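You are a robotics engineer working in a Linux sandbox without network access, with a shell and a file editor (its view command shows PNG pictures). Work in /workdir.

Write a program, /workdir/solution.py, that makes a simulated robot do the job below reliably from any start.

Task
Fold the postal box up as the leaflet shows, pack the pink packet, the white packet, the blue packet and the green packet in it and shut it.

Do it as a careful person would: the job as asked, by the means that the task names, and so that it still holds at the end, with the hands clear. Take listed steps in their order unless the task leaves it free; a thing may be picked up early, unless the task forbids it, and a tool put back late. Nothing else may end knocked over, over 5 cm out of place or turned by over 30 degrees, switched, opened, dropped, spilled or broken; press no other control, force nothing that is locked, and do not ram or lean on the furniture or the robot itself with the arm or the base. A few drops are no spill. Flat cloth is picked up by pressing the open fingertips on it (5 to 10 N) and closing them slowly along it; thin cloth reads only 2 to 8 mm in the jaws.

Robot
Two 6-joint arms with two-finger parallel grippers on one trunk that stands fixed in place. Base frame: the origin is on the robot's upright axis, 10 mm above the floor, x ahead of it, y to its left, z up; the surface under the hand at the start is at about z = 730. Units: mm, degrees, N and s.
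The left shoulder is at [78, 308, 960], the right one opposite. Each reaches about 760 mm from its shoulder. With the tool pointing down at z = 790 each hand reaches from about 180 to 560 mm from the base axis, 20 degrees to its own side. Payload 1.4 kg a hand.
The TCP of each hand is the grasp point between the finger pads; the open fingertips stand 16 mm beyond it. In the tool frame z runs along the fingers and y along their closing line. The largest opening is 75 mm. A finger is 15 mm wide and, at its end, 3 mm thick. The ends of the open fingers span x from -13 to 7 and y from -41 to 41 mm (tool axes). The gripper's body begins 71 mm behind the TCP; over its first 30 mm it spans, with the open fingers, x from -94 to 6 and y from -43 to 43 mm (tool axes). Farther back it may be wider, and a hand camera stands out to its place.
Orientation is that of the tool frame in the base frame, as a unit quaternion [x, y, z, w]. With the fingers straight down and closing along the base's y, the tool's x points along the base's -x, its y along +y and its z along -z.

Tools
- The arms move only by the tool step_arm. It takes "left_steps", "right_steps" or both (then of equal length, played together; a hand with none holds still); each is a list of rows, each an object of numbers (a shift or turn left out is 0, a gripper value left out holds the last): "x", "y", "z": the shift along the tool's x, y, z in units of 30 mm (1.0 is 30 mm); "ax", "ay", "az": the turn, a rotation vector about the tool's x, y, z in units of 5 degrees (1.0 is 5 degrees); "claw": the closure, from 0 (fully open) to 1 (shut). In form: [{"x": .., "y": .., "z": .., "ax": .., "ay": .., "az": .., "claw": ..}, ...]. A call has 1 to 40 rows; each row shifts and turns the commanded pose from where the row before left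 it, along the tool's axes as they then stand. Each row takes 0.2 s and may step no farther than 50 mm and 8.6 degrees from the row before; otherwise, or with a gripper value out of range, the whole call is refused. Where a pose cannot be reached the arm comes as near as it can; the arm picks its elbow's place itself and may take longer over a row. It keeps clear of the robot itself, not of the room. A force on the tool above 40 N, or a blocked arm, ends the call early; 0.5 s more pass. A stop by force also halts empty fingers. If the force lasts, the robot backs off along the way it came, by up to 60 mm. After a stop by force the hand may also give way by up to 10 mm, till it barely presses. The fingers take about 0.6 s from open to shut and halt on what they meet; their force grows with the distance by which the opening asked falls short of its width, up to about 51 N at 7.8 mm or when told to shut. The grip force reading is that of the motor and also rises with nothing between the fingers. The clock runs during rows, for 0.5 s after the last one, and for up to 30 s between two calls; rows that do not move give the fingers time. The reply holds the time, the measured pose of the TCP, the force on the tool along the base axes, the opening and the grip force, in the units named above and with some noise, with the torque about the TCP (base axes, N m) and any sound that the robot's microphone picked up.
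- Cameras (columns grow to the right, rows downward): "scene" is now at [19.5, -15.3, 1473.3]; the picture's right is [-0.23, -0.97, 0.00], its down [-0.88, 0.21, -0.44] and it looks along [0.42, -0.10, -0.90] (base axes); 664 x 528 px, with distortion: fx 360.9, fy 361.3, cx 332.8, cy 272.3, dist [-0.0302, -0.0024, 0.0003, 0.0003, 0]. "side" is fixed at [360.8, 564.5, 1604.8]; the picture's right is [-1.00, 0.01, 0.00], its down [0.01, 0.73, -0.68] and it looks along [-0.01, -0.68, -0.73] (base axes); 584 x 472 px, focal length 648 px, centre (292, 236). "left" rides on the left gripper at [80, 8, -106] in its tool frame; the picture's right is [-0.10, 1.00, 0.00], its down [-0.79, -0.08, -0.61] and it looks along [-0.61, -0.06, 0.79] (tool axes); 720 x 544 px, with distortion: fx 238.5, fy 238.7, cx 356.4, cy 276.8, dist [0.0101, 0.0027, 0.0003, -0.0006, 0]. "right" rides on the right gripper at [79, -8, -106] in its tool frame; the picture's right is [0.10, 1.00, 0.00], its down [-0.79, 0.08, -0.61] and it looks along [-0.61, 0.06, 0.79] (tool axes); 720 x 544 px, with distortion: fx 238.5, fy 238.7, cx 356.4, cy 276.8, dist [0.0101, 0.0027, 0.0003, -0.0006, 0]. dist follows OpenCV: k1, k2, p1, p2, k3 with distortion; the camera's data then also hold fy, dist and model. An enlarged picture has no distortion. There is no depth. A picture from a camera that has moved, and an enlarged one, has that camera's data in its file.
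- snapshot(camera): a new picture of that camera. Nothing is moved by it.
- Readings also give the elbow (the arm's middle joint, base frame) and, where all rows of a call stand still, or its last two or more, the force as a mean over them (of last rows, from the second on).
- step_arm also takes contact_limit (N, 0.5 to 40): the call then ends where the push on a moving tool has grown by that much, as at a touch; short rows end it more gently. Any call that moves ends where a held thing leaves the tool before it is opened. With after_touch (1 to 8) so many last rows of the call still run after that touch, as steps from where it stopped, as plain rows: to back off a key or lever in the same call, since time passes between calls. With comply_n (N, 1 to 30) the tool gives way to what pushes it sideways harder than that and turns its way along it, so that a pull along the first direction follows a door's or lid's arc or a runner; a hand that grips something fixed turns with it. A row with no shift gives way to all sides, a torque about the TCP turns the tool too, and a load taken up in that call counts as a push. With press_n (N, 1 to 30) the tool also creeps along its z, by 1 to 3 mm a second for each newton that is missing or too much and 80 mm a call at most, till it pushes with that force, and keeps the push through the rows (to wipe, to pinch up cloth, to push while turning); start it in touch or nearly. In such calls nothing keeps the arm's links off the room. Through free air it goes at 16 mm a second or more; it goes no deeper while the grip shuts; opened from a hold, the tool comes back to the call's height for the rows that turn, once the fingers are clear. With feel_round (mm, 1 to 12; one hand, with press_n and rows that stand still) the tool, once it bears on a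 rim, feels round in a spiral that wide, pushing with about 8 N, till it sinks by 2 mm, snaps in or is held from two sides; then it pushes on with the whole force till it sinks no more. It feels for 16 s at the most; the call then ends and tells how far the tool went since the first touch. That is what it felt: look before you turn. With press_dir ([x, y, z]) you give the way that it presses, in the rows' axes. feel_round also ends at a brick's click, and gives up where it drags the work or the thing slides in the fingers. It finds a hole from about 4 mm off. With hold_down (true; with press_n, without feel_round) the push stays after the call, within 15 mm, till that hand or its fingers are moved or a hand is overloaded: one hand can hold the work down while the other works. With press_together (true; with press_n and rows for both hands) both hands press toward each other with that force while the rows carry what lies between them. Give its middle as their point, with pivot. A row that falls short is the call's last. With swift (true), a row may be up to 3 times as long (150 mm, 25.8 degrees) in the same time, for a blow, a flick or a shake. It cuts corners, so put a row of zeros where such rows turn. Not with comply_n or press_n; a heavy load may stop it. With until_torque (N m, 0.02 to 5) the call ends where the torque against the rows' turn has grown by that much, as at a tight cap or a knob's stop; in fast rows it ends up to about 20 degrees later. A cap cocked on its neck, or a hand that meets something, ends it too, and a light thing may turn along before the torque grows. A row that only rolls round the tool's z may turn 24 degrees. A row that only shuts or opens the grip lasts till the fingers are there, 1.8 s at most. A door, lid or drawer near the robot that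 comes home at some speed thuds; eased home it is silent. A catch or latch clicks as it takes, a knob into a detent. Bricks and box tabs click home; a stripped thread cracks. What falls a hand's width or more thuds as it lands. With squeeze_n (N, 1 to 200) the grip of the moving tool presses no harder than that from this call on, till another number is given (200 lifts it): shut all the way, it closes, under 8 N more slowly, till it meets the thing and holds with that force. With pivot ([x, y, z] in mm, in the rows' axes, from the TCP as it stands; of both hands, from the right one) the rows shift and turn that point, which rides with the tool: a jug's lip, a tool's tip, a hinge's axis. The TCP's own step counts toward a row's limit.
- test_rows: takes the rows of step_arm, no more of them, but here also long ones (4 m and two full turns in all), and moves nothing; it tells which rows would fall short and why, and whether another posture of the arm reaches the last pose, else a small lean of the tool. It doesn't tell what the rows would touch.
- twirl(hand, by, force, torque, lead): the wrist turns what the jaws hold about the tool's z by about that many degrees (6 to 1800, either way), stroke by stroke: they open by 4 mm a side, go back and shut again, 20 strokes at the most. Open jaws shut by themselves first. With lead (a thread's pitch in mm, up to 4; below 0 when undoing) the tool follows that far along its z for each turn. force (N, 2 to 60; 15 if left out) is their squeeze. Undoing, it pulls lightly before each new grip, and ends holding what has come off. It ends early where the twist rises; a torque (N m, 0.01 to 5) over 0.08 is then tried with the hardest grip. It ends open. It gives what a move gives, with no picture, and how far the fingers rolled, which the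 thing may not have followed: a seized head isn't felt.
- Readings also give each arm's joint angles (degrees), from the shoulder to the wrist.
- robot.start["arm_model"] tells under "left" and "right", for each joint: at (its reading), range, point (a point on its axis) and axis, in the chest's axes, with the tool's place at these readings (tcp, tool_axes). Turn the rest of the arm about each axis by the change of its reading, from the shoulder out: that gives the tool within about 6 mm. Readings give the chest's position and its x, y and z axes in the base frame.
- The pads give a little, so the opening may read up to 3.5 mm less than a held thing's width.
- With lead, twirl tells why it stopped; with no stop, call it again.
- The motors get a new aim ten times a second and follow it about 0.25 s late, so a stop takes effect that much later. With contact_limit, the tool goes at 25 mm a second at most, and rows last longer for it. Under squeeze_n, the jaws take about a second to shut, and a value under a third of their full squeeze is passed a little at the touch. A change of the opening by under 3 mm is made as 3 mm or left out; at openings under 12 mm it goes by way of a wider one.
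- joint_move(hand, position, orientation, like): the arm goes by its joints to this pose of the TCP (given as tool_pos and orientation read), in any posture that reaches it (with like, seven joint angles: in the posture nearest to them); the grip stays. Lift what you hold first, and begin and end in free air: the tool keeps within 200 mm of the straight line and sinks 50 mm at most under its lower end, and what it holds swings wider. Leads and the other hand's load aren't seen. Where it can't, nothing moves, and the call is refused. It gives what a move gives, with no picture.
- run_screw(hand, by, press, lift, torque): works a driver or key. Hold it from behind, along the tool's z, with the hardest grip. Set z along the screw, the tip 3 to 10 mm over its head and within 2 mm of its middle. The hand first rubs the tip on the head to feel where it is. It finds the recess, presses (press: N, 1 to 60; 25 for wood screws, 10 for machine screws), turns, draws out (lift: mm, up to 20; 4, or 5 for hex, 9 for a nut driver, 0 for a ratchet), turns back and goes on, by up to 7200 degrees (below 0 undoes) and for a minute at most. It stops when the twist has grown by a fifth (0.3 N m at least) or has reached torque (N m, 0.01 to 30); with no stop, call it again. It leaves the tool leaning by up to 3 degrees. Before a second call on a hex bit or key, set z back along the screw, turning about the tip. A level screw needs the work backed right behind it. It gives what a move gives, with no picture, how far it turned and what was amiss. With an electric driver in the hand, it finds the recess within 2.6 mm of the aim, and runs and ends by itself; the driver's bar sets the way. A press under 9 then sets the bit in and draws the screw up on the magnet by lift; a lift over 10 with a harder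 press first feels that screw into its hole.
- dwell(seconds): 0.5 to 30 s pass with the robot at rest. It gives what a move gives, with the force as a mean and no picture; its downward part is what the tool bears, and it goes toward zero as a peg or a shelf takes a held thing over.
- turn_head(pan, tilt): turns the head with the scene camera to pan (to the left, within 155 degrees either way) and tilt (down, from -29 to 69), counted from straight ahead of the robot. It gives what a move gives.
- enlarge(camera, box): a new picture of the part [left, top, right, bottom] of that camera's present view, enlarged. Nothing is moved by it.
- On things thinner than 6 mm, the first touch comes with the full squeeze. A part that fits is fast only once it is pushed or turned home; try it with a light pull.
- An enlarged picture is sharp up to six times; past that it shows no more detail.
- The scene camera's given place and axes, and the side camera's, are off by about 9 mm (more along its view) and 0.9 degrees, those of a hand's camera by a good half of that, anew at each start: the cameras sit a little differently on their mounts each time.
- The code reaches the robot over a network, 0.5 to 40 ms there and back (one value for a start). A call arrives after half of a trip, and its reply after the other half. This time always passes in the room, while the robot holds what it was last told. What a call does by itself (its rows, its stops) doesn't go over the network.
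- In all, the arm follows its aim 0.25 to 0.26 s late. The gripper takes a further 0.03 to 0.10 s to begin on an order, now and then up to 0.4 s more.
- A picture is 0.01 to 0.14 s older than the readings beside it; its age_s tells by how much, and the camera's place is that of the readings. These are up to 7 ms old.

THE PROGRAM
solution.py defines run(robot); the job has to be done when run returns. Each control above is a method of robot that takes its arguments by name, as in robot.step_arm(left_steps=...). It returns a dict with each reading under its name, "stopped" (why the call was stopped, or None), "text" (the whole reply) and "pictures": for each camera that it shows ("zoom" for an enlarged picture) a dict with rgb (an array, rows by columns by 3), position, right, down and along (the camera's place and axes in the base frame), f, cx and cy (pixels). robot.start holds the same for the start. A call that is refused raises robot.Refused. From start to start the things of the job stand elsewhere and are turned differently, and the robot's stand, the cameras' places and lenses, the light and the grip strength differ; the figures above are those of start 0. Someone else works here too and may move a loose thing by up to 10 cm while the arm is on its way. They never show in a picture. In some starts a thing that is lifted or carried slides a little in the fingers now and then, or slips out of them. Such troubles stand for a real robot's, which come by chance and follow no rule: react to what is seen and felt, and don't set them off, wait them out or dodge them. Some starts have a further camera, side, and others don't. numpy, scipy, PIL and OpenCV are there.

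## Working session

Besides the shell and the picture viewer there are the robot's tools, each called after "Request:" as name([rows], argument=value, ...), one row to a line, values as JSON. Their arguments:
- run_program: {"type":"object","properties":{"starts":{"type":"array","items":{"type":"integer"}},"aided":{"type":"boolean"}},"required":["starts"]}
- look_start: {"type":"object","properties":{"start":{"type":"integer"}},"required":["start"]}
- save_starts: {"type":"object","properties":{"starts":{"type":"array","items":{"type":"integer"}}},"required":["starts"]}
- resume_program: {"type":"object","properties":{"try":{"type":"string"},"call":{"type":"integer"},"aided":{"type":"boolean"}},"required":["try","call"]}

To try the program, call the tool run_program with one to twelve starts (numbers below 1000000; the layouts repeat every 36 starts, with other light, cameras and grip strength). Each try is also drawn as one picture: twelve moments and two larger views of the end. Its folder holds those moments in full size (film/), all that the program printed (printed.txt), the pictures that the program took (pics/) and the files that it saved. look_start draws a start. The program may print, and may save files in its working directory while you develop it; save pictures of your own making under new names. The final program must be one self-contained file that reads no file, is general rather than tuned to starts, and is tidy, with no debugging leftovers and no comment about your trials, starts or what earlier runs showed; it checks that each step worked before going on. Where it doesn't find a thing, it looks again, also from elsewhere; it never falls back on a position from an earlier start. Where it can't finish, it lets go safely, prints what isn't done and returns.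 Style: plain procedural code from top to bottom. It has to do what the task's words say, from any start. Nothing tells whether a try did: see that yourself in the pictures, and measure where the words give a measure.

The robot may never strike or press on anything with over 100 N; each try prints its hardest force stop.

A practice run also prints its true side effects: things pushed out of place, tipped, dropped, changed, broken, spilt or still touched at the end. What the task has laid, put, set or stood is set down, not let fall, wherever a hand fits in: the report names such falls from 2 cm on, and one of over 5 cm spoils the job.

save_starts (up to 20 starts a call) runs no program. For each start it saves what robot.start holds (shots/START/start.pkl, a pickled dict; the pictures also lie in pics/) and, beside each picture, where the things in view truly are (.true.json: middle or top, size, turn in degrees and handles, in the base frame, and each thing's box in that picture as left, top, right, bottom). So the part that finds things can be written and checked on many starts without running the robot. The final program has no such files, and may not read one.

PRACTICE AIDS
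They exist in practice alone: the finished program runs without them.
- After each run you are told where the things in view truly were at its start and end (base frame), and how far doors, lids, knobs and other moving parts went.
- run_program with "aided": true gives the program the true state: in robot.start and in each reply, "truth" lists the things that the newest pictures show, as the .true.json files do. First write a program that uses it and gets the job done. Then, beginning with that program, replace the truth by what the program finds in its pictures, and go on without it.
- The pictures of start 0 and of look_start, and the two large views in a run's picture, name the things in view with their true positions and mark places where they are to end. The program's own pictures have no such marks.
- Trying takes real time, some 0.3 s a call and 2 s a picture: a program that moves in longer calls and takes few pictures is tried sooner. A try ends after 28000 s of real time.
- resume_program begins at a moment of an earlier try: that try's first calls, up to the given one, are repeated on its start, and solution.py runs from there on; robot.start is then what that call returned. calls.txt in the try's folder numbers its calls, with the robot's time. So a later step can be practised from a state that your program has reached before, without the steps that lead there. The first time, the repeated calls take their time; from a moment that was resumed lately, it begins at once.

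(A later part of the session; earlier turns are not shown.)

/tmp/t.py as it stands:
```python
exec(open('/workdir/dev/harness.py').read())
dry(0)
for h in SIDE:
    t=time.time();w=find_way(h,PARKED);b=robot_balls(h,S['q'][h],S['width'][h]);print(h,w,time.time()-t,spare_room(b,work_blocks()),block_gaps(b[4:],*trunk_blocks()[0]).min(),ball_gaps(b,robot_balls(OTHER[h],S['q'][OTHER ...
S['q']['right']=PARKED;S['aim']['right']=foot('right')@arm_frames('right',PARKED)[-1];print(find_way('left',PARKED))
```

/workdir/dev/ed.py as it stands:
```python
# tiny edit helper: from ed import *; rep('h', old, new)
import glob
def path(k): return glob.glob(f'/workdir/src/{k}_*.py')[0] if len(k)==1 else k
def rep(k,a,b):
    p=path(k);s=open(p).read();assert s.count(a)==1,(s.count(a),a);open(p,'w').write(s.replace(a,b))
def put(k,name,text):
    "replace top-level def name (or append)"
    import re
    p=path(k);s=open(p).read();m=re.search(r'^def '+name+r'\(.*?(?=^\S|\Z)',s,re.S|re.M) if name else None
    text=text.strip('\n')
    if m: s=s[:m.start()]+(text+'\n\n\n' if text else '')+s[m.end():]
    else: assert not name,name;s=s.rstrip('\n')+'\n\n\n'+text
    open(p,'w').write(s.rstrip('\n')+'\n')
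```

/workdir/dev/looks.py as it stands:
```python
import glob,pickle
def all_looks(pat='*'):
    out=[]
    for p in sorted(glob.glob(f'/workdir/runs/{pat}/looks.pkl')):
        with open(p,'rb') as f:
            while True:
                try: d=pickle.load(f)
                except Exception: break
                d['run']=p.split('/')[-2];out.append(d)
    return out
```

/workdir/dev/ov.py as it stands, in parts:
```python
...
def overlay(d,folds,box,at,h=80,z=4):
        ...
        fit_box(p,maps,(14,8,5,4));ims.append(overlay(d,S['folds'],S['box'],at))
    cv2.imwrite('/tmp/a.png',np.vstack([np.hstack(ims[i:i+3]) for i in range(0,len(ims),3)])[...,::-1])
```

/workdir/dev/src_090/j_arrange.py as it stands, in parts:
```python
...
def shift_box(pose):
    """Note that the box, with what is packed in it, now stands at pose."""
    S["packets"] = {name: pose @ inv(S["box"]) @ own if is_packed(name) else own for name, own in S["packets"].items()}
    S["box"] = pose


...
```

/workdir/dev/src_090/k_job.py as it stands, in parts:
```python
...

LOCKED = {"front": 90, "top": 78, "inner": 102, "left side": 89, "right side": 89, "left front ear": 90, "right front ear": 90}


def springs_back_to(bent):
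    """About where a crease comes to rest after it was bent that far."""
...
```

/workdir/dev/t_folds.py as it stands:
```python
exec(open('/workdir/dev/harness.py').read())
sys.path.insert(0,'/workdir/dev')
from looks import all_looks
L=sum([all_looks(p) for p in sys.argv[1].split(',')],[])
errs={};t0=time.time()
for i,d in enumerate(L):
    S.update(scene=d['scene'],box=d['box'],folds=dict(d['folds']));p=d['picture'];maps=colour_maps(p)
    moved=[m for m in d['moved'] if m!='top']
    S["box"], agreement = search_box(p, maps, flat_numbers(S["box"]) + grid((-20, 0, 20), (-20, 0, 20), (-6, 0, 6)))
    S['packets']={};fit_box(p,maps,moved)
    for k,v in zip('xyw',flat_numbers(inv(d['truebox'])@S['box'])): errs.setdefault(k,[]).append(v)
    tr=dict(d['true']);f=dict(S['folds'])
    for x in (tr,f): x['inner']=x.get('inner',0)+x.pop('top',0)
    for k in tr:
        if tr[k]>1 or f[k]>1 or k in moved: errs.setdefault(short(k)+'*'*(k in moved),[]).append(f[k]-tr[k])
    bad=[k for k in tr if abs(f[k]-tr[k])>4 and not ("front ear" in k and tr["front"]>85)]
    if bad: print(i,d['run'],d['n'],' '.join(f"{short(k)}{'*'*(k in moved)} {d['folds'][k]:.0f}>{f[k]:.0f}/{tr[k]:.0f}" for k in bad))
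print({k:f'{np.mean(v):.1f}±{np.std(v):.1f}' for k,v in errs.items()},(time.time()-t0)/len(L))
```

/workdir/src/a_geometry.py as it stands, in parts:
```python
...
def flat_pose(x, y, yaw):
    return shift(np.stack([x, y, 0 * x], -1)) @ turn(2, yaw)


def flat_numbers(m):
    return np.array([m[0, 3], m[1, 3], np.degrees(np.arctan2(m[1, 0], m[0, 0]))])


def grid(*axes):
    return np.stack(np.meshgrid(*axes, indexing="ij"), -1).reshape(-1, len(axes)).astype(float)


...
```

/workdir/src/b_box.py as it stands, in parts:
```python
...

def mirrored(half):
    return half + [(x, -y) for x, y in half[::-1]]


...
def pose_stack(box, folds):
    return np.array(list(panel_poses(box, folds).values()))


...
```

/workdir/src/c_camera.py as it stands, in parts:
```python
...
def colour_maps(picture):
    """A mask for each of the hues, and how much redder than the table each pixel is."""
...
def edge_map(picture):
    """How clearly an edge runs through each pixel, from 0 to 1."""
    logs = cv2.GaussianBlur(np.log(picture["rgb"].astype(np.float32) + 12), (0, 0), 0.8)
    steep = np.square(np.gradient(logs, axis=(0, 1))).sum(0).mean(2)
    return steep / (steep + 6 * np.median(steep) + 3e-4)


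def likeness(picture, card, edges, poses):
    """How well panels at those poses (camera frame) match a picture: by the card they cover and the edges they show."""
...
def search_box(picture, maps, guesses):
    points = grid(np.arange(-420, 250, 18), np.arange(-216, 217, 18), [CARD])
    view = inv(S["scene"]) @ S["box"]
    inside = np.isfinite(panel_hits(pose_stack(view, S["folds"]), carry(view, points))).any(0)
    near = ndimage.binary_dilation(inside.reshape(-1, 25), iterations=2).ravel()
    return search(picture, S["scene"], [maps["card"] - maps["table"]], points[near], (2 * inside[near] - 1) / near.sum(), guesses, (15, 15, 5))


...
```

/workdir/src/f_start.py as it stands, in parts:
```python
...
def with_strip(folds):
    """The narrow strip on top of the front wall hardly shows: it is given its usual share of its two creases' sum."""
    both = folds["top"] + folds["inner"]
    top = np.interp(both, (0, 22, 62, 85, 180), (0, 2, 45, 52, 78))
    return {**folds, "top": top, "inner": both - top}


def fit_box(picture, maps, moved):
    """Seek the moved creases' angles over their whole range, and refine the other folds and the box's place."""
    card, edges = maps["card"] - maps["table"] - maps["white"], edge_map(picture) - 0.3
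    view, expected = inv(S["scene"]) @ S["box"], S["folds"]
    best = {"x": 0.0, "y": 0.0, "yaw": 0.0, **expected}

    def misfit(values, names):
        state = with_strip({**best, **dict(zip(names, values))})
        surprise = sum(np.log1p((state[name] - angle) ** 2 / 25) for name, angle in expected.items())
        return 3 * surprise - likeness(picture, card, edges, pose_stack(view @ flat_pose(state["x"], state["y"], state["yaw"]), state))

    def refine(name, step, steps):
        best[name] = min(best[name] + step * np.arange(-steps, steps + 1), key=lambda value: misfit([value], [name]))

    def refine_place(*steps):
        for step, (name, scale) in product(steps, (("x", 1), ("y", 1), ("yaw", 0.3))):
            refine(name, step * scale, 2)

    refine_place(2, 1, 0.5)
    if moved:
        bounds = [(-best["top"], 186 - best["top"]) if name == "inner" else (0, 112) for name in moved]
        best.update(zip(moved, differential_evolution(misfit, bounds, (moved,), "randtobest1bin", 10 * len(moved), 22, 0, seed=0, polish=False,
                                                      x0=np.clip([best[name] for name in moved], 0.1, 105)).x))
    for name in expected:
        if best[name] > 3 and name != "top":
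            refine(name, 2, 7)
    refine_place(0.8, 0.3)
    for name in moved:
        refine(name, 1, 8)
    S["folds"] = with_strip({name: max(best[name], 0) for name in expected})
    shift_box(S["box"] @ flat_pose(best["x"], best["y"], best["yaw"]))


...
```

```bash
cd /workdir/dev; cat > e_.py <<'E'
from ed import *
put('f','fit_box','''
def fit_box(picture, maps, moved):
    """Seek the moved creases' angles over their whole range, and refine the other folds and the box's place."""
    card, edges = maps["card"] - maps["table"] - maps["white"], edge_map(picture) - 0.3
    view, expected = inv(S["scene"]) @ S["box"], S["folds"]
    best = {"x": 0.0, "y": 0.0, "yaw": 0.0, **expected}

    def misfit(values, names):
        state = with_strip({**best, **dict(zip(names, values))})
        surprise = sum(np.log1p((state[name] - angle) ** 2 / 25) for name, angle in expected.items())
        return 3 * surprise - likeness(picture, card, edges, pose_stack(view @ flat_pose(state["x"], state["y"], state["yaw"]), state))

    def seek(bounds, crowd, rounds):
        start = [np.clip(best[name], low + 0.01, high - 0.01) for name, (low, high) in bounds.items()]
        best.update(zip(bounds, differential_evolution(misfit, list(bounds.values()), (list(bounds),), "randtobest1bin", rounds, crowd, 0,
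                                                       (0.4, 0.9), 0.9, 0, polish=False, x0=start).x))

    def near(**spreads):
        return {name: (best[name] - spread, best[name] + spread) for name, spread in spreads.items()}

    seek(near(x=6, y=6, yaw=2), 4, 8)
    if moved:
        seek({name: (-best["top"], 186 - best["top"]) if name == "inner" else (0, 112) for name in moved}, 20, 7 * len(moved))
    seek(near(x=7, y=3, yaw=1, **dict.fromkeys(moved, 14)), 5, 12 + 6 * len(moved))
    for name in expected:
        if best[name] > 3 and name not in (*moved, "top"):
            best[name] = min(best[name] + np.arange(-15, 16, 1.5), key=lambda angle: misfit([angle], [name]))
    S["folds"] = with_strip({name: max(best[name], 0) for name in expected})
    shift_box(S["box"] @ flat_pose(best["x"], best["y"], best["yaw"]))
''')
E
python3 e_.py; python3 -c "import scipy;print(scipy.__version__)"; python3 t_folds.py '090*' | tail -50 & python3 t_folds.py '06*,07*,08*' > /tmp/o2; wait; tail -50 /tmp/o2
```

```text
1.16.1
33 090_start37 832 LFE 76>83/79
34 090_start37 941 inner* 40>83/179
42 090_start37 1099 inner 104>168/179
44 090_start37 1141 inner 104>168/179
45 090_start37 1165 inner 104>170/179
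47 090_start37 1215 inner 104>168/179 LBE 79>85/79
48 090_start37 1240 inner 104>170/179 LBE 79>84/79
49 090_start37 1265 inner 104>170/179 LBE 79>85/79
50 090_start37 1290 LBE 79>85/79
51 090_start37 1315 LBE 79>85/79
52 090_start37 1340 LBE 79>87/79
77 090_start62 601 LS* 78>72/68
86 090_start62 773 RBE 83>70/83 front* 56>57/48 LBE 80>66/80 LFE 76>86/76
89 090_start62 823 front* 48>43/33 inner* 15>58/70
91 090_start62 912 inner* 102>170/179
94 090_start62 964 flap* 31>40/35
{'x': '-0.1±1.2', 'y': '-0.6±0.4', 'w': '-0.0±0.3', 'RS*': '-0.5±1.0', 'RS': '-0.6±0.8', 'LS*': '1.2±1.1', 'LS': '0.9±0.8', 'LFE*': '-1.1±0.1', 'RFE*': '-0.4±0.8', 'LFE': '1.7±4.0', 'RFE': '1.9±3.2', 'LBE*': '-0.3±0.1', 'RBE*': '0.6±1.1', 'LBE': '0.3±2.7', 'RBE': '-0.8±2.1', 'inner*': '-10.6±26.0', 'front*': '1.9±3.6', 'front': '0.3±0.7', 'inner': '-1.8±3.4', 'flap*': '2.5±1.4', 'RW*': '-0.1±1.0', 'flap': '0.6±0.9', 'RW': '-0.4±0.7', 'LW*': '1.0±1.4', 'back*': '0.7±1.7', 'lid*': '-0.1±1.6', 'LW': '0.8±0.7'} 1.634973970619408
22 066_start25 511 inner* 26>16/0
23 066_start25 533 inner* 41>26/0
24 066_start25 559 LBE 85>78/-0 inner* 64>46/0
25 066_start25 590 inner* 64>110/0
26 066_start25 623 inner* 63>97/0
42 068_start25 115 LS* 32>38/31
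55 068_start25 381 LS* 80>74/69 RS 78>71/78
67 068_start25 569 inner* 39>27/33
72 069_start25 685 LS 81>87/80 front* 50>21/44 inner* 63>174/68 RS 64>70/79
73 070_start25 593 inner* 52>52/47
75 070_start25 640 front* 48>5/10
78 071_start25 512 inner 0>18/12
95 072_start25 626 inner 23>34/27
96 072_start25 642 inner 23>33/28
99 073_start25 545 LS 70>72/67 front* 47>53/60 inner* 16>44/34
100 073_start25 575 front* 47>56/60 inner* 27>44/36
101 074_start25 521 inner 16>16/-1
107 075_start25 597 inner* 24>182/70
108 076_start25 623 inner* 35>157/77 front* 54>36/49
110 078_start25 622 inner* 35>126/84
111 079_start25 629 LFE 82>97/83 RFE 82>97/84
112 082_start25 569 inner* 15>55/19
115 082_start25 601 inner* 15>55/17
119 083_start25 679 flap* 20>21/16
120 083_start25 699 flap* 30>37/33
123 083_start25 760 inner 105>168/179
127 083_start25 834 inner 105>170/179
130 083_start25 892 LW* 33>41/35
135 084_start25 611 LFE 82>97/83 RFE 82>97/83
136 085_start25 647 LFE 82>97/83 RFE 82>97/83
138 086_start25 658 LFE 82>97/82 RFE 82>94/82
{'x': '-1.0±9.0', 'y': '0.8±9.3', 'w': '0.2±4.2', 'inner*': '19.9±34.9', 'LBE': '0.9±8.5', 'LS*': '1.8±1.9', 'LS': '1.1±1.0', 'RS*': '0.6±0.9', 'LFE': '1.0±3.5', 'RS': '-0.4±1.4', 'LFE*': '-2.7±0.0', 'RFE*': '-0.4±0.0', 'LBE*': '-0.3±0.4', 'RFE': '1.0±3.5', 'RBE*': '-1.3±0.0', 'RBE': '0.1±1.1', 'inner': '0.9±4.0', 'front*': '-2.7±5.2', 'front': '0.1±0.2', 'flap*': '2.1±3.0', 'flap': '0.5±0.6', 'RW*': '1.4±1.3', 'LW*': '1.9±3.1', 'RW': '-0.8±0.7', 'back*': '-0.3±0.4', 'lid*': '1.3±0.1', 'LW': '0.1±0.0'} 1.5218704569507653
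```

```bash
cd /workdir/dev; cat > ov2.py <<'E'
from ov import *
ims=[]
for a in sys.argv[1:]:
    r,n,*at=a.split(',');d=[d for d in all_looks(r+'*') if d['n']==int(n)][0];at=list(map(int,at)) or (60,0,30)
    S.update(scene=d['scene'],box=d['box'],folds=dict(d['folds']),packets={});p=d['picture'];maps=colour_maps(p)
    card=maps["card"] - maps["table"] - maps["white"];edges=edge_map(p)-.3
    lk=lambda b,f:likeness(p,card,edges,pose_stack(inv(S['scene'])@b,f))
    S["box"], agreement = search_box(p, maps, flat_numbers(S["box"]) + grid((-20, 0, 20), (-20, 0, 20), (-6, 0, 6)));b0=S['box']
    fit_box(p,maps,[m for m in d['moved'] if m!='top']);tf={**d['folds'],**d['true']}
    r=differential_evolution(lambda x:-lk(d['truebox']@flat_pose(*x),tf),[(-6,6),(-6,6),(-1.5,1.5)],maxiter=15,popsize=8,polish=False,tol=0)
    print(a,'search',flat_numbers(inv(d['truebox'])@b0),'found',flat_numbers(inv(d['truebox'])@S['box']),round(lk(S['box'],S['folds'])),'true',r.x,round(-r.fun))
    ims.append(overlay(d,S['folds'],S['box'],at,150,2))
cv2.imwrite('/tmp/a.png',np.vstack([np.hstack(ims[i:i+3]) for i in range(0,len(ims),3)])[...,::-1])
E
python3 ov2.py 090,773 090,823 090,941 069,685 075,597 076,623
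```

```text
090,773 search [20.5  3.2  0.9] found [10.3 -1.3 -0.2] 12956 true [-0.8 -0.3 -0.3] 13471
090,823 search [9.5 6.1 1.6] found [ 0.9 -0.7 -0.2] 13643 true [-0.2 -0.  -0.2] 13681
090,941 search [0.8 2.2 0.7] found [-0.5 -1.   0. ] 18108 true [-0.3 -0.6  0.2] 18172
069,685 search [ 1.8 -9.3 -2. ] found [-0.4 -4.9 -1.2] 20279 true [-0.6 -0.7 -0.4] 20590
075,597 search [ 3.5  1.5 -0. ] found [-0.8 -0.7 -0.5] 20420 true [-0.8 -1.  -0.5] 20459
076,623 search [6.4 1.5 0.1] found [-0.8 -0.7 -0.3] 20469 true [-0.8 -0.7 -0.3] 20589
```

View /tmp/a.png

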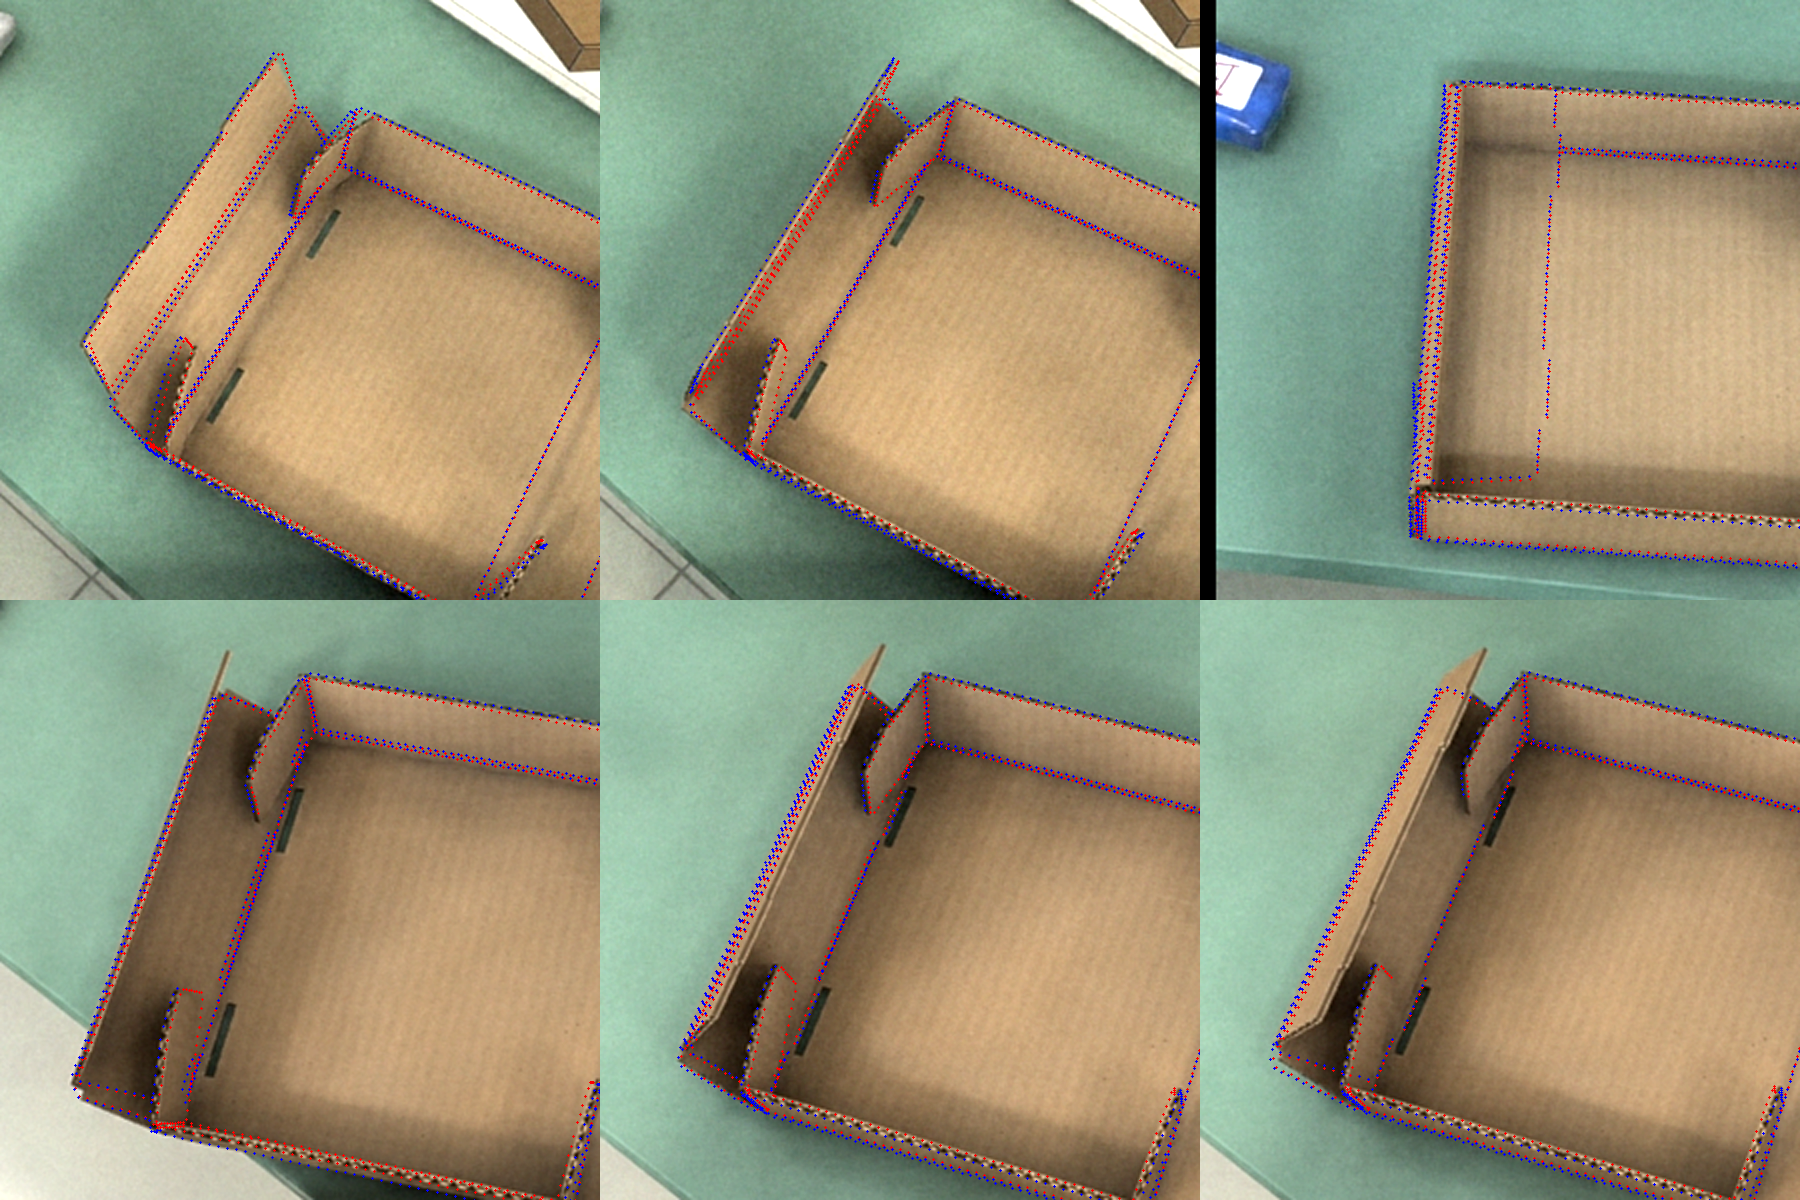

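```bash
cd /workdir/dev; cat > e_.py <<'E'
from ed import *
put('f','with_strip','''
def plausible(folds):
    """What hardly shows follows from the rest: the strip on top of the front wall takes its usual share of its
    two creases' sum, and the front wall only stands upright when it is locked over the ears."""
    if folds["front"] > 78:
        return {**folds, **LOCKED, "front": folds["front"]}
    both = np.clip(folds["top"] + folds["inner"], 0, 125)
    top = np.interp(both, (0, 22, 62, 85, 180), (0, 2, 45, 52, 78))
    return {**folds, "top": top, "inner": both - top}
''')
rep('k','''LOCKED = {"front": 90, "top": 78, "inner": 102, "left side": 89, "right side": 89, "left front ear": 90, "right front ear": 90}


''','')
rep('b','''

def mirrored''','''LOCKED = {"front": 90, "top": 78, "inner": 102, "left side": 89, "right side": 89, "left front ear": 90, "right front ear": 90}


def mirrored''')
put('f','fit_box','''
def fit_box(picture, maps, moved):
    """Seek the moved creases' angles over their whole range, and refine the other folds and the box's place."""
    card, edges = maps["card"] - maps["table"] - maps["white"], edge_map(picture) - 0.3
    view, expected = inv(S["scene"]) @ S["box"], S["folds"]
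    best = {"x": 0.0, "y": 0.0, "yaw": 0.0, **expected}

    def misfit(values, names):
        state = plausible({**best, **dict(zip(names, values))})
        surprise = np.log1p(np.square([state[name] - angle for name, angle in expected.items()]) / 25).sum()
        return 3 * surprise - likeness(picture, card, edges, pose_stack(view @ flat_pose(state["x"], state["y"], state["yaw"]), state))

    def seek(bounds, crowd, rounds):
        start = [np.clip(best[name], low + 0.01, high - 0.01) for name, (low, high) in bounds.items()]
        found = differential_evolution(misfit, list(bounds.values()), (list(bounds),), "randtobest1bin", rounds, crowd, tol=0,
                                       mutation=(0.4, 0.9), recombination=0.9, seed=0, polish=False, x0=start)
        best.update(zip(bounds, found.x))
        return found.x - start

    def near(**spreads):
        return {name: (best[name] - spread, best[name] + spread) for name, spread in spreads.items()}

    for far in (20, 8, 5):
        seek(near(x=far, y=far / 2, yaw=far / 6), 5, 13)
        for name, angle in expected.items():
            if angle > 3 and name not in (*moved, "top"):
                best[name] = min(angle + np.arange(-15, 16, 1.5), key=lambda value: misfit([value], [name]))
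        if moved:
            seek({name: np.subtract((0, 115), best["top"] * (name == "inner")) for name in moved}, 30, 2 + 3 * min(len(moved), 2) ** 2)
        if norm(seek(near(x=6, y=3, yaw=1, **dict.fromkeys(moved, 12)), 4, 10 + 8 * len(moved))[:2]) < 1.5:
            break
    S["folds"] = plausible({name: max(best[name], 0) for name in expected})
    shift_box(S["box"] @ flat_pose(best["x"], best["y"], best["yaw"]))
''')
E
python3 e_.py; python3 t_folds.py '090*' | tail -50 & python3 t_folds.py '068*,069*,07*,08*' > /tmp/o2; wait; tail -50 /tmp/o2
```

```text
9 090_start37 292 LS* 61>59/55
19 090_start37 531 RFE 76>72/76
25 090_start37 625 RBE 78>73/77
44 090_start37 1141 LBE 79>84/78
45 090_start37 1165 LBE 79>84/78
47 090_start37 1215 LBE 79>84/79
48 090_start37 1240 LW 91>96/91 LBE 79>84/79
49 090_start37 1265 LBE 79>85/79
50 090_start37 1290 LBE 79>84/79
51 090_start37 1315 LBE 79>84/79
52 090_start37 1340 LBE 79>85/79
86 090_start62 773 RBE 83>76/83 RFE 76>82/76 LBE 80>72/80 LFE 76>80/76
90 090_start62 856 inner* 40>80/85
{'x': '-0.2±0.7', 'y': '-0.6±0.4', 'w': '-0.0±0.3', 'RS*': '-0.5±1.0', 'RS': '-0.5±0.9', 'LS*': '1.2±1.1', 'LS': '0.7±0.7', 'LFE*': '-1.2±0.1', 'RFE*': '-0.9±0.4', 'LFE': '-0.0±1.0', 'RFE': '-0.0±1.3', 'LBE*': '-0.5±0.4', 'RBE*': '-0.2±2.4', 'LBE': '0.5±2.3', 'RBE': '-0.8±1.8', 'inner*': '-0.1±2.4', 'front*': '0.3±1.0', 'front': '0.4±0.8', 'inner': '0.9±0.5', 'flap*': '2.0±1.0', 'RW*': '0.1±0.8', 'flap': '0.5±1.3', 'RW': '-0.9±0.6', 'LW*': '0.2±2.0', 'back*': '1.0±0.9', 'lid*': '-0.1±1.1', 'LW': '2.2±1.4'} 2.01557174029651
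1 068_start25 115 LS* 32>39/31
7 068_start25 247 RS* 18>6/0
16 068_start25 427 LFE 82>86/82
30 069_start25 646 front* 38>30/35
31 069_start25 685 LFE 82>97/82 front* 50>34/44 inner* 63>78/68
32 070_start25 593 inner* 52>53/47
37 071_start25 512 inner 0>18/12
52 072_start25 594 inner 23>33/26
53 072_start25 610 inner 23>31/26
55 072_start25 642 inner 23>33/28
58 073_start25 545 inner* 16>44/34
59 073_start25 575 LS 70>76/71 front* 47>51/60 inner* 27>48/36
60 074_start25 521 inner 16>16/-1
63 074_start25 594 front* 47>62/56
67 076_start25 623 LFE 82>97/82 front* 54>43/49
68 077_start25 629 LFE 82>97/82
69 078_start25 622 LFE 82>97/82
70 079_start25 629 LFE 82>92/83 RFE 82>89/84
71 082_start25 569 inner* 15>55/19 LS 81>69/64
74 082_start25 601 inner* 15>55/17
78 083_start25 679 flap* 20>21/16
83 083_start25 778 RW* 19>8/1
89 083_start25 892 LW* 33>41/35
93 083_start25 983 LBE 83>77/83 back* 27>24/30 RBE 86>77/86 front 90>97/90 lid* -1>4/-1
94 084_start25 611 LFE 82>97/83
95 085_start25 647 RFE 82>97/83
97 086_start25 658 LFE 82>88/82 RFE 82>88/82
{'x': '-0.1±0.7', 'y': '-0.9±0.7', 'w': '-0.5±0.2', 'LS*': '1.9±2.0', 'LS': '1.0±0.9', 'RS*': '0.6±2.0', 'LFE': '0.8±3.8', 'RS': '-0.0±1.0', 'LFE*': '-0.7±0.0', 'RFE*': '-0.3±0.0', 'LBE*': '0.7±0.5', 'RFE': '-0.0±2.1', 'LBE': '-0.1±1.4', 'RBE*': '-1.6±0.0', 'RBE': '0.1±1.5', 'inner*': '4.0±9.3', 'inner': '2.1±2.9', 'front*': '-1.5±3.3', 'front': '0.5±1.7', 'flap*': '1.6±2.8', 'flap': '0.7±0.7', 'RW*': '1.9±2.8', 'LW*': '2.2±3.1', 'RW': '-1.1±1.0', 'back*': '-2.9±3.0', 'lid*': '2.9±2.1', 'LW': '0.1±1.5'} 1.8135902551141116
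```

```bash
cd /workdir; grep -h ' look ' runs/090*/o.txt | sed 's/.*\] \([01]\.[0-9]*\) .*/\1/' | sort | uniq -c | tr '\n' ' '; cat dev/t.py; cat dev/s; dev/s 90 37 715 835
```

```text
      1 0.75      14 0.76      12 0.77       5 0.78       1 0.79       2 0.80       1 0.82       1 0.83       1 0.84       2 0.85       3 0.86       2 0.87       1 0.88       4 0.89       3 0.90      17 0.91       6 0.92       2 0.93       7 0.94       5 0.95       5 0.96       2 0.97      11 0.98       3 0.99 # python3 dev/t.py run ckrun ck hand folds a b
exec(open('/workdir/dev/harness.py').read())
r,cr,ck,h,names,a,b=sys.argv[1:8]
P=lambda s:tuple(s.split(',')) if ',' in s else s
load(P(cr),ck)
R=lambda v:' '.join(f'{x:.0f}' for x in v)
for n,c,k,x in readlog(P(r)):
    f=truefolds(x.get('truth') or []);v=[f.get(a.replace('_',' '),np.nan) for a in names.split(',')];bx=truebox(x.get('truth') or [])
    if int(a)<=n<=int(b) and h+'_steps' in k:
        take_readings(x);B=S['T']@flat_pose(*bx[0][:2],bx[1]) if bx else S['box'];T=inv(B)@tip_pose(h)
        print(n,R(v),'| w',x[h+'_width'],round(x[h+'_finger_force']),'| F',R(S['box'][:3,:3].T@x[h+'_ft_force']),'| at',R(T[:3,3]),'y',R(T[:3,1]*57),'z',R(T[:3,2]*57),'| box',R(flat_numbers(inv(S['box'])@B)),bx and bx[2],(x["stopped"] or '')[30:60])
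#!/usr/bin/env python3
# compact view of a run's o.txt: dev/s run start [from_call]
import sys,glob,re
for d in sorted(glob.glob(f'/workdir/runs/{int(sys.argv[1]):03d}_start{sys.argv[2] if len(sys.argv)>2 else "*"}')):
    out=[];a=int(sys.argv[3]) if len(sys.argv)>3 else 0;b=int(sys.argv[4]) if len(sys.argv)>4 else 1e9
    for l in open(d+'/o.txt'):
        m=re.match(r'\[(\d+)\] (\S+) ?(.*)',l)
        if not m or not a<=int(m[1])<=b: continue
        n,k,r=m.groups();r=re.sub(r'(\d)\.\d*',r'\1',r.replace('array','')) if k not in('look','pinch','down') else r;r=re.sub(r'[ ,]+',' ',re.sub(r"[()']",'',r)).replace('[ ','[').replace(' ]',']')
        if k in('land','CHECKPOINT','pinch') or 'left the tool' in r or (k=='TEXT' and 'reach' in r): continue
        if k=='look':
            e=re.search(r'err (\[.*?\]|False) (\S+) (\S+) ?(.*)',r);v=[abs(float(x)) for x in e[1].strip('[]').split()] if e[1]!='False' else [0]
            f=re.sub(r'(-?\d+)/(-?\d+)',lambda m:m[1] if abs(int(m[1])-int(m[2]))<4 else m[0],e[4])
            out.append(f+(f' ERR{e[1]}@{n}' if max(v)>2.5 else '')+(f' low{e[2]},{e[3]}' if float(e[2])<.5 or float(e[3])<.25 else '')+';')
        elif k in('lift','nip','push','lead','roll','shut'): out.append(k+r[0].upper()+r.split()[1])
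        elif k=='DONE': out.append(f'<{r.split()[0]}@{n} {r.split()[-1]}s>\n' if r.split()[0] in('0','4','5','6','7','11','12') else '')
        elif k=='tow': out.append('tow'+(' NONE' if 'None' in r else '')+(' '+r[r.rindex('['):] if not r.endswith('[]') else ''))
        elif k=='place': out.append('place'+' '.join(r.split()[:4]))
        else: out.append(f'{k}@{n} '*(k in('STOPPED','GIVEUP'))+(k+' ')*(k not in('STOPPED','GIVEUP','TEXT'))+r[:90])
    print(d[14:],' '.join(out))
090_start37 front 49 top 45 inner 17; place[450 -90 84] 43 tow RS 79; LS 79; rollL41 front 51 top 45 inner 25; rollL41 front 52 top 45 inner 26; rollL41 STOPPED@820 stopped in row 2 right hand: the force on the tool passed its limit at 40 N the readings a front 52 top 45 inner 26; rollL34
```

```bash
cd /workdir; for r in "738 770" "832 866"; do python3 dev/t.py 90,37 90,37 738 left front,top,inner,left_front_ear,right_front_ear,left_side,right_side $r; echo; done; python3 dev/t.py 90,62 90,62 823 $(dev/s 90 62 823 860 | grep -q rollL && echo left || echo right) front,top,inner,left_front_ear,right_front_ear,left_side,right_side 830 890; dev/s 90 62 820 915
```

```text
744 46 nan 17 76 76 79 78 | w 44.4 0 | F 2 -2 1 | at 548 238 300 y 35 45 -3 z 5 -8 -56 | box -1 1 -0 0 
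745 46 45 17 76 76 79 78 | w 44.4 0 | F 1 0 3 | at 162 21 93 y 39 1 -41 z -40 -12 -38 | box -1 1 -0 0 
746 46 45 17 76 76 79 78 | w 44.4 0 | F 1 -1 2 | at 142 18 55 y 39 0 -42 z -41 -12 -38 | box -1 1 -0 0 
747 56 45 18 79 79 77 76 | w 44.4 0 | F 3 8 2 | at 124 16 57 y 39 0 -42 z -41 -12 -38 | box -1 1 -0 0 
748 65 47 18 82 81 76 75 | w 44.4 0 | F 2 3 2 | at 110 15 60 y 39 -0 -42 z -41 -12 -38 | box -1 1 -0 0 
749 71 51 20 84 84 75 75 | w 44.4 0 | F 2 2 0 | at 94 16 61 y 38 -0 -42 z -41 -12 -38 | box -1 1 -0 0 
751 79 47 20 88 88 75 75 | w 44.4 1 | F 6 7 4 | at 87 15 60 y 39 -0 -42 z -41 -12 -38 | box -1 1 -0 0 
752 84 46 20 95 96 75 75 | w 44.4 0 | F 3 3 -1 | at 82 15 60 y 42 -0 -39 z -38 -12 -41 | box -1 1 -0 0 
753 89 50 24 105 105 78 78 | w 41.4 1 | F 4 6 5 | at 78 15 54 y 49 -0 -29 z -28 -12 -48 | box -1 1 -0 0 
754 93 53 29 112 112 81 81 | w 38.9 1 | F 3 6 10 | at 75 16 52 y 54 -0 -17 z -16 -12 -53 | box -1 1 -0 0 
756 92 58 34 112 112 85 85 | w 36.3 1 | F 3 5 16 | at 75 17 50 y 57 0 -6 z -6 -12 -55 | box -1 1 -0 0 
757 92 57 38 112 112 85 85 | w 33.3 7 | F 3 4 20 | at 74 16 50 y 57 0 -2 z -2 -12 -56 | box -1 1 -0 0 
758 91 55 43 111 112 86 86 | w 28.9 19 | F -0 1 22 | at 77 15 50 y 57 0 -1 z -1 -12 -56 | box -1 1 -0 0 
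759 91 52 49 111 111 87 87 | w 23.7 38 | F -3 -0 21 | at 81 15 50 y 57 0 -1 z -1 -12 -56 | box -1 -0 -0 0 
760 91 53 50 111 111 88 88 | w 19.2 53 | F 0 5 27 | at 83 16 49 y 57 0 -2 z -2 -12 -56 | box -1 -0 -0 0 
761 90 58 30 95 95 84 84 | w 8.9 0 | F 1 1 2 | at 82 15 59 y 57 0 -2 z -2 -13 -55 | box -1 -0 -0 0 
762 91 58 30 96 96 84 84 | w 31.8 0 | F 1 0 1 | at 83 14 59 y 57 0 -2 z -2 -13 -55 | box -1 -0 -0 0 
763 51 45 25 78 78 79 79 | w 31.8 0 | F -1 -1 -2 | at 90 16 109 y 57 1 0 z 0 -12 -56 | box -1 -0 -0 0 
766 51 nan 25 78 78 79 79 | w 31.8 0 | F 1 -2 1 | at 549 238 302 y 35 45 -4 z 5 -9 -56 | box -1 -0 -0 0 

837 52 45 26 79 nan 79 79 | w 44.4 0 | F -1 2 -3 | at 571 221 302 y 36 44 -4 z 5 -9 -56 | box -18 3 1 0 
838 52 45 26 79 79 79 79 | w 44.4 0 | F 1 -2 2 | at 155 43 94 y 39 0 -42 z -38 -24 -36 | box -18 3 1 0 
839 52 45 26 79 79 79 79 | w 44.4 0 | F 3 5 2 | at 135 40 56 y 39 0 -42 z -38 -24 -35 | box -18 3 1 0 
840 57 45 26 80 80 78 78 | w 44.4 0 | F 3 3 2 | at 118 40 59 y 39 -0 -42 z -38 -24 -35 | box -18 3 1 0 
841 64 47 26 82 82 77 77 | w 44.4 0 | F 2 3 2 | at 106 39 60 y 38 -0 -42 z -38 -24 -35 | box -18 3 1 0 
842 70 48 26 84 84 76 76 | w 44.4 0 | F 3 1 1 | at 96 39 61 y 39 -0 -42 z -38 -24 -35 | box -18 3 1 0 
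844 80 43 26 88 88 76 76 | w 44.4 0 | F 8 5 4 | at 87 38 61 y 39 -0 -42 z -38 -24 -35 | box -18 3 1 0 
845 84 42 26 94 94 76 76 | w 44.4 0 | F 2 1 -4 | at 83 38 61 y 42 -0 -39 z -35 -24 -38 | box -18 3 1 0 
846 90 44 31 103 103 78 78 | w 41.4 0 | F 0 -1 2 | at 79 38 56 y 49 -0 -29 z -27 -24 -44 | box -18 3 1 0 
847 93 46 38 108 108 81 81 | w 38.9 1 | F 2 2 8 | at 75 40 53 y 54 -0 -17 z -15 -24 -49 | box -18 3 1 0 
849 91 53 46 106 106 85 85 | w 35.9 1 | F 2 3 17 | at 76 41 48 y 57 -0 -6 z -5 -24 -52 | box -18 3 1 0 
850 91 46 59 104 105 86 86 | w 33.7 8 | F 5 5 20 | at 77 40 47 y 57 -0 -1 z -1 -24 -52 | box -18 3 1 0 
851 89 92 68 90 90 89 89 | w 24.8 1 | F -2 0 5 | at 85 41 16 y 57 0 1 z 1 -25 -51 | box -18 3 1 0 
852 90 76 92 90 90 89 89 | w 17.4 12 | F -2 2 9 | at 87 40 15 y 57 0 0 z 0 -24 -52 | box -18 3 1 0 
853 90 70 107 90 90 88 88 | w 11.5 8 | F -0 -0 1 | at 89 40 17 y 57 0 0 z 0 -24 -52 | box -18 3 1 0 the held thing left the tool; 
854 89 70 104 90 90 88 88 | w 13.3 3 | F -3 -3 -0 | at 89 40 17 y 57 -0 0 z -0 -24 -52 | box -17 2 1 0 the held thing left the tool; 
855 90 70 110 90 90 88 88 | w 9.2 6 | F -4 -1 1 | at 91 40 16 y 57 1 1 z 1 -24 -52 | box -16 1 -0 0 
857 90 70 110 90 90 88 88 | w 9.2 6 | F -1 -3 0 | at 88 41 16 y 57 1 1 z 1 -24 -52 | box -16 1 -0 0 
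858 90 70 109 90 90 88 88 | w 13.3 0 | F -1 -2 0 | at 88 41 16 y 57 1 0 z 1 -24 -52 | box -16 1 -0 0 
859 90 70 109 90 90 88 88 | w 13.3 0 | F 1 0 -2 | at 89 42 28 y 57 1 0 z 1 -24 -52 | box -16 1 -0 0 
860 90 69 111 90 90 88 88 | w 8.9 26 | F 1 0 0 | at 88 42 29 y 57 1 0 z 1 -24 -52 | box -16 1 -0 0 
861 90 69 111 90 90 88 88 | w 8.9 26 | F 1 1 21 | at 87 46 23 y 57 0 0 z 0 -23 -52 | box -16 2 -0 0 
862 90 69 111 90 90 88 88 | w 8.9 26 | F -1 1 11 | at 90 41 27 y 57 1 1 z 1 -24 -52 | box -16 2 -0 0 
863 89 70 103 90 90 88 88 | w 13.3 2 | F -0 0 6 | at 88 41 25 y 57 1 0 z 0 -24 -52 | box -16 2 -0 0 
864 89 70 102 90 90 88 88 | w 13.3 3 | F 2 0 -6 | at 87 40 27 y 57 1 0 z 0 -24 -52 | box -16 2 -0 0 
865 90 69 111 90 90 88 88 | w 8.9 23 | F 0 1 -2 | at 89 41 27 y 57 1 0 z 1 -24 -52 | box -16 2 -0 0 
866 90 70 111 90 90 88 88 | w 8.9 23 | F 2 3 22 | at 87 45 22 y 57 0 0 z 0 -24 -52 | box -16 2 -0 0 

830 41 55 18 76 76 77 77 | w 43.6 0 | F 2 -5 -2 | at 132 40 52 y 38 0 -42 z -41 -11 -38 | box 0 1 0 0 
831 51 59 19 76 76 76 76 | w 43.6 0 | F 2 -7 -3 | at 114 39 56 y 39 -0 -42 z -41 -11 -38 | box 0 1 0 0 
832 58 60 20 78 79 75 75 | w 43.9 0 | F 4 -4 -1 | at 101 38 59 y 39 -0 -42 z -41 -12 -38 | box 0 1 0 0 
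834 80 48 18 92 92 74 74 | w 43.6 0 | F 5 -3 2 | at 85 38 66 y 38 1 -42 z -41 -11 -38 | box -1 1 0 0 
835 83 47 18 94 94 74 74 | w 43.6 0 | F 5 3 4 | at 82 38 65 y 41 -0 -39 z -38 -11 -40 | box -1 1 0 0 
836 84 50 19 98 98 75 75 | w 43.6 0 | F 3 -2 8 | at 78 38 60 y 49 -0 -29 z -29 -11 -48 | box -1 1 0 0 
837 90 55 24 109 109 79 79 | w 39.3 0 | F 2 5 18 | at 74 39 54 y 55 -1 -16 z -16 -12 -53 | box -1 1 0 0 
839 87 65 31 105 105 85 85 | w 36.3 0 | F 2 9 24 | at 79 38 48 y 57 -1 -4 z -5 -12 -56 | box -1 1 0 0 
840 77 81 33 89 89 90 90 | w 33.0 3 | F 1 6 29 | at 87 38 44 y 57 -1 2 z 2 -12 -56 | box -1 1 0 0 
841 78 77 40 89 89 90 90 | w 26.7 11 | F 1 5 30 | at 88 37 45 y 57 -0 2 z 2 -12 -56 | box -1 1 0 0 
842 79 71 50 89 89 90 90 | w 19.1 18 | F 3 4 30 | at 89 37 46 y 57 -1 0 z -0 -12 -56 | box -1 1 0 0 
843 85 78 51 89 89 89 89 | w 11.6 12 | F 3 6 34 | at 88 39 42 y 57 -1 -0 z -1 -12 -56 | box -1 1 0 0 
844 84 71 37 89 89 86 86 | w 9.2 0 | F 1 -0 3 | at 90 37 54 y 57 -0 -0 z -0 -13 -56 | box -1 1 0 0 the held thing left the tool; 
845 83 70 37 89 89 86 86 | w 9.2 0 | F 2 1 3 | at 89 37 54 y 57 -1 -0 z -1 -13 -56 | box -1 1 0 0 
846 81 68 37 88 88 86 86 | w 32.3 0 | F 0 -4 2 | at 92 36 54 y 57 -0 -1 z -1 -13 -55 | box -5 -0 0 0 
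847 46 52 33 76 77 79 79 | w 32.3 0 | F -0 1 -2 | at 103 36 109 y 57 -1 -0 z -0 -12 -56 | box -13 0 1 0 
850 46 52 33 76 76 79 79 | w 32.3 0 | F 1 -2 -0 | at 508 353 287 y 19 54 -1 z 10 -4 -56 | box -13 0 1 0 
861 46 52 33 76 nan 79 79 | w 44.2 0 | F -3 0 -3 | at 509 354 292 y 19 54 -0 z 11 -4 -56 | box -13 0 1 0 
862 46 52 33 76 76 79 79 | w 44.2 0 | F 1 -1 2 | at 153 -6 90 y 39 -0 -42 z -38 -24 -35 | box -13 0 1 0 
863 46 52 33 76 76 79 79 | w 44.2 0 | F 0 -1 2 | at 133 -3 50 y 39 0 -42 z -38 -24 -35 | box -13 0 1 0 
864 48 52 33 77 77 78 78 | w 44.2 0 | F 1 -3 -2 | at 117 -2 53 y 39 0 -42 z -38 -23 -35 | box -13 0 1 0 
865 52 54 33 78 78 77 77 | w 44.2 0 | F 2 2 -2 | at 107 -4 57 y 39 -0 -42 z -38 -24 -35 | box -13 0 1 0 
866 65 53 33 82 82 75 75 | w 44.2 0 | F 4 -3 1 | at 97 -5 63 y 38 0 -42 z -38 -24 -35 | box -13 0 1 0 
868 86 43 30 100 100 75 75 | w 44.2 0 | F 5 2 5 | at 80 -4 67 y 37 -1 -43 z -40 -23 -34 | box -13 0 1 0 
869 87 42 29 101 101 75 75 | w 44.2 0 | F 2 5 2 | at 79 -5 66 y 42 -1 -39 z -36 -23 -38 | box -13 0 1 0 
870 86 44 38 99 99 78 78 | w 41.6 1 | F 1 1 3 | at 79 -8 53 y 50 -1 -28 z -26 -25 -45 | box -13 0 1 0 
871 91 50 45 108 108 84 84 | w 39.6 5 | F 0 4 10 | at 75 -8 46 y 55 -1 -16 z -15 -24 -49 | box -13 0 1 0 
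873 91 51 48 108 108 85 85 | w 36.6 2 | F 0 4 15 | at 76 -7 47 y 57 -1 -6 z -5 -24 -51 | box -13 0 1 0 
874 91 45 59 107 107 86 86 | w 34.3 8 | F 2 5 20 | at 76 -7 46 y 57 -0 -1 z -1 -24 -52 | box -13 0 1 0 
875 89 91 70 90 90 89 89 | w 24.8 10 | F -3 1 6 | at 83 2 9 y 57 -0 2 z 1 -23 -52 | box -13 0 1 0 
876 90 70 106 90 90 88 88 | w 15.8 0 | F -0 1 0 | at 88 2 10 y 57 -0 0 z -0 -23 -52 | box -13 0 1 0 the held thing left the tool; 
877 90 70 106 90 90 88 88 | w 15.8 0 | F -0 2 1 | at 90 1 10 y 57 1 2 z 2 -24 -52 | box -6 -1 0 0 
879 90 70 108 90 90 88 88 | w 11.2 7 | F 3 4 -3 | at 86 1 11 y 57 1 2 z 2 -24 -52 | box -4 -1 0 0 
880 90 70 108 90 90 88 88 | w 10.9 5 | F 3 5 -4 | at 85 1 14 y 57 1 1 z 1 -23 -52 | box -4 -1 0 1 
881 90 70 108 90 90 88 88 | w 13.9 0 | F 2 3 -2 | at 85 -0 14 y 57 1 1 z 1 -23 -52 | box -4 -1 0 0 
882 90 70 108 90 90 88 88 | w 13.9 1 | F -0 -2 -3 | at 84 -1 26 y 57 1 1 z 2 -23 -52 | box -4 -1 0 0 
883 90 69 109 90 90 88 88 | w 9.9 11 | F 1 -2 -0 | at 85 -1 26 y 57 1 2 z 2 -24 -52 | box -4 -1 0 0 
884 90 69 109 90 90 88 88 | w 9.9 10 | F 2 0 14 | at 85 1 19 y 57 1 1 z 2 -24 -52 | box -4 -1 0 0 
885 90 71 109 90 90 88 88 | w 9.2 8 | F 4 9 5 | at 86 -1 20 y 57 1 1 z 2 -24 -52 | box -4 -1 0 0 
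886 90 70 108 90 90 88 88 | w 13.5 0 | F 2 4 1 | at 84 -2 18 y 57 1 1 z 1 -24 -52 | box -4 -1 0 0 
887 90 70 108 90 90 88 88 | w 13.5 0 | F 0 1 -3 | at 85 -2 27 y 57 1 1 z 1 -24 -52 | box -4 -1 0 0 
888 90 69 111 90 90 88 88 | w 8.9 24 | F 1 1 -0 | at 86 -2 27 y 57 1 1 z 1 -24 -52 | box -4 -1 0 0 
889 90 70 110 90 90 88 88 | w 8.9 25 | F -0 3 22 | at 85 1 22 y 57 1 1 z 1 -24 -52 | box -4 -1 0 0 
890 90 71 109 90 90 88 88 | w 8.9 25 | F 2 -2 9 | at 85 -1 25 y 57 1 1 z 1 -24 -52 | box -4 -1 0 0 
090_start62 front 33 top 52 inner 17; rollL39 front 46 top 52 inner 33; rollL40 down 9.9 10.4 [94.2 -2.6 18.8] [89.9 69.4 109.2] down 8.9 25.0 [94.3 -2.6 22.3] [90.4 70.5 109.6] down 9.2 8.4 [94.4 -3.3 20.3] [90.2 78.1 102.2] heard: click click down 9.2 13.8 [94.4 -1.9 20.5] [90.2 79.9 100.5] front 90 top 79 inner 100; <5@912 1466s>
 place[390 10 66] 43 tow
```

```bash
cd /workdir; grep -hE 'pinch|down' runs/090_start37/o.txt runs/090_start62/o.txt runs/089*/o.txt | sed 's/\[[0-9]*\] //' | paste - - | cut -c1-120; grep -n "squeeze_n" dev/src_088/h_fold.py | head; for r in 084 085 086 087 088; do echo $r; grep -hE 'pinch|down|click' runs/${r}*/o.txt | head -6 | cut -c1-100; done
```

```text
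pinch 8.3 8.9 26.2 [90.0, 69.0, 111.0]	down 8.9 26.4 [89.1 43.5 23.1] [90.0, 69.2, 110.8]
pinch 8 8.9 23.3 [90.0, 69.3, 110.7]	down 8.9 23.1 [88.8 42.8 21.8] [90.0, 69.5, 110.6]
pinch 8.6 9.2 13.9 [90.0, 69.2, 110.9]	down 9.2 13.6 [89.9 41.  23.1] [90.0, 71.8, 108.3]
pinch 7.7 8.9 26.4 [90.1, 69.0, 111.0]	down 8.9 26.3 [89.6 45.1 22.3] [90.0, 69.1, 110.9]
pinch 8.2 8.9 23.3 [90.2, 69.2, 110.8]	down 8.9 23.1 [89.3 43.2 23.3] [90.0, 69.6, 110.4]
pinch 9 8.5 50.6 [90.0, 68.7, 111.3]	down 8.5 50.1 [88.7 42.9 23.6] [90.0, 68.7, 111.3]
pinch 7.2 8.9 31.2 [90.0, 69.3, 110.7]	down 8.9 30.6 [88.5 44.1 22.7] [90.0, 69.8, 110.3]
pinch 8.3 8.9 23.2 [90.0, 69.5, 110.5]	down 8.9 23.8 [89.4 45.4 22.7] [90.0, 70.2, 109.8]
pinch 8 8.9 31.7 [90.0, 69.6, 110.5]	down 8.9 32.4 [88.5 44.9 23. ] [90.0, 70.2, 109.9]
pinch 8.6 8.5 53.3 [90.0, 69.6, 110.4]	down 8.5 52.6 [87.6 45.6 22.4] [90.0, 70.0, 110.1]
pinch 7.7 8.9 17.6 [90.0, 69.4, 110.6]	down 9.2 11.9 [89.  46.  20.6] [90.0, 76.3, 104.0]
pinch 8.2 8.9 29.9 [89.7, 75.5, 104.8]	down 8.9 30.5 [86.8 45.3 26.7] [89.7, 75.9, 104.4]
pinch 9 8.9 53.4 [89.7, 75.8, 104.5]	down 8.5 53.5 [86.7 45.1 25. ] [89.7, 75.9, 104.4]
pinch 7.2 8.9 32.6 [89.8, 75.3, 104.9]	down 8.9 32.6 [87.5 45.  23.9] [89.8, 75.4, 104.9]
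pinch 8.3 9.9 11.1 [89.9, 69.4, 109.2]	down 9.9 10.4 [94.2 -2.6 18.8] [89.9, 69.4, 109.2]
pinch 8 8.9 24.2 [90.4, 68.7, 111.3]	down 8.9 25.0 [94.3 -2.6 22.3] [90.4, 70.5, 109.6]
pinch 8.6 9.2 7.7 [90.0, 70.0, 110.0]	down 9.2 8.4 [94.4 -3.3 20.3] [90.2, 78.1, 102.2]
pinch 7.7 9.2 13.7 [89.9, 78.4, 101.9]	down 9.2 13.8 [94.4 -1.9 20.5] [90.2, 79.9, 100.5]
down 8.5 54.9 [90.  20.8 26. ] [90.1, 69.4, 110.6]	down 8.7 33.2 [89.  20.2 18.2] [89.9, 75.1, 105.2]
down 8.5 53.6 [88.6 20.5 24.2] [89.9, 75.4, 105.0]	down 8.6 54.2 [88.1 21.4 26. ] [89.8, 75.8, 104.5]
down 9.4 12.0 [88.4 20.4 25.3] [89.6, 80.2, 100.2]	
68:        set_jaws(hand, 0, squeeze_n=25)
70:    set_jaws(hand, 36, squeeze_n=200)
155:    span_to(move, move["rolls"][-1], move["widths"][-1], rows=8, jaws=(S["width"][hand], move["widths"][-1]), squeeze_n=200)
166:        span_to(move, dip, move["widths"][4], 1, 0.75, 5, jaws=(75, move["widths"][4] - 5), squeeze_n=press)
181:            if not span_to(move, roll, width, 3, np.interp(width, (25, 40), (0, 0.8)), jaws=(S["width"][hand], width - 1), squeeze_n=20):
398:        set_jaws(hand, 0, squeeze_n=move["squeeze"])
084
085
086
087
[642] TEXT heard: click, click
088
[665] TEXT heard: click, click
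```

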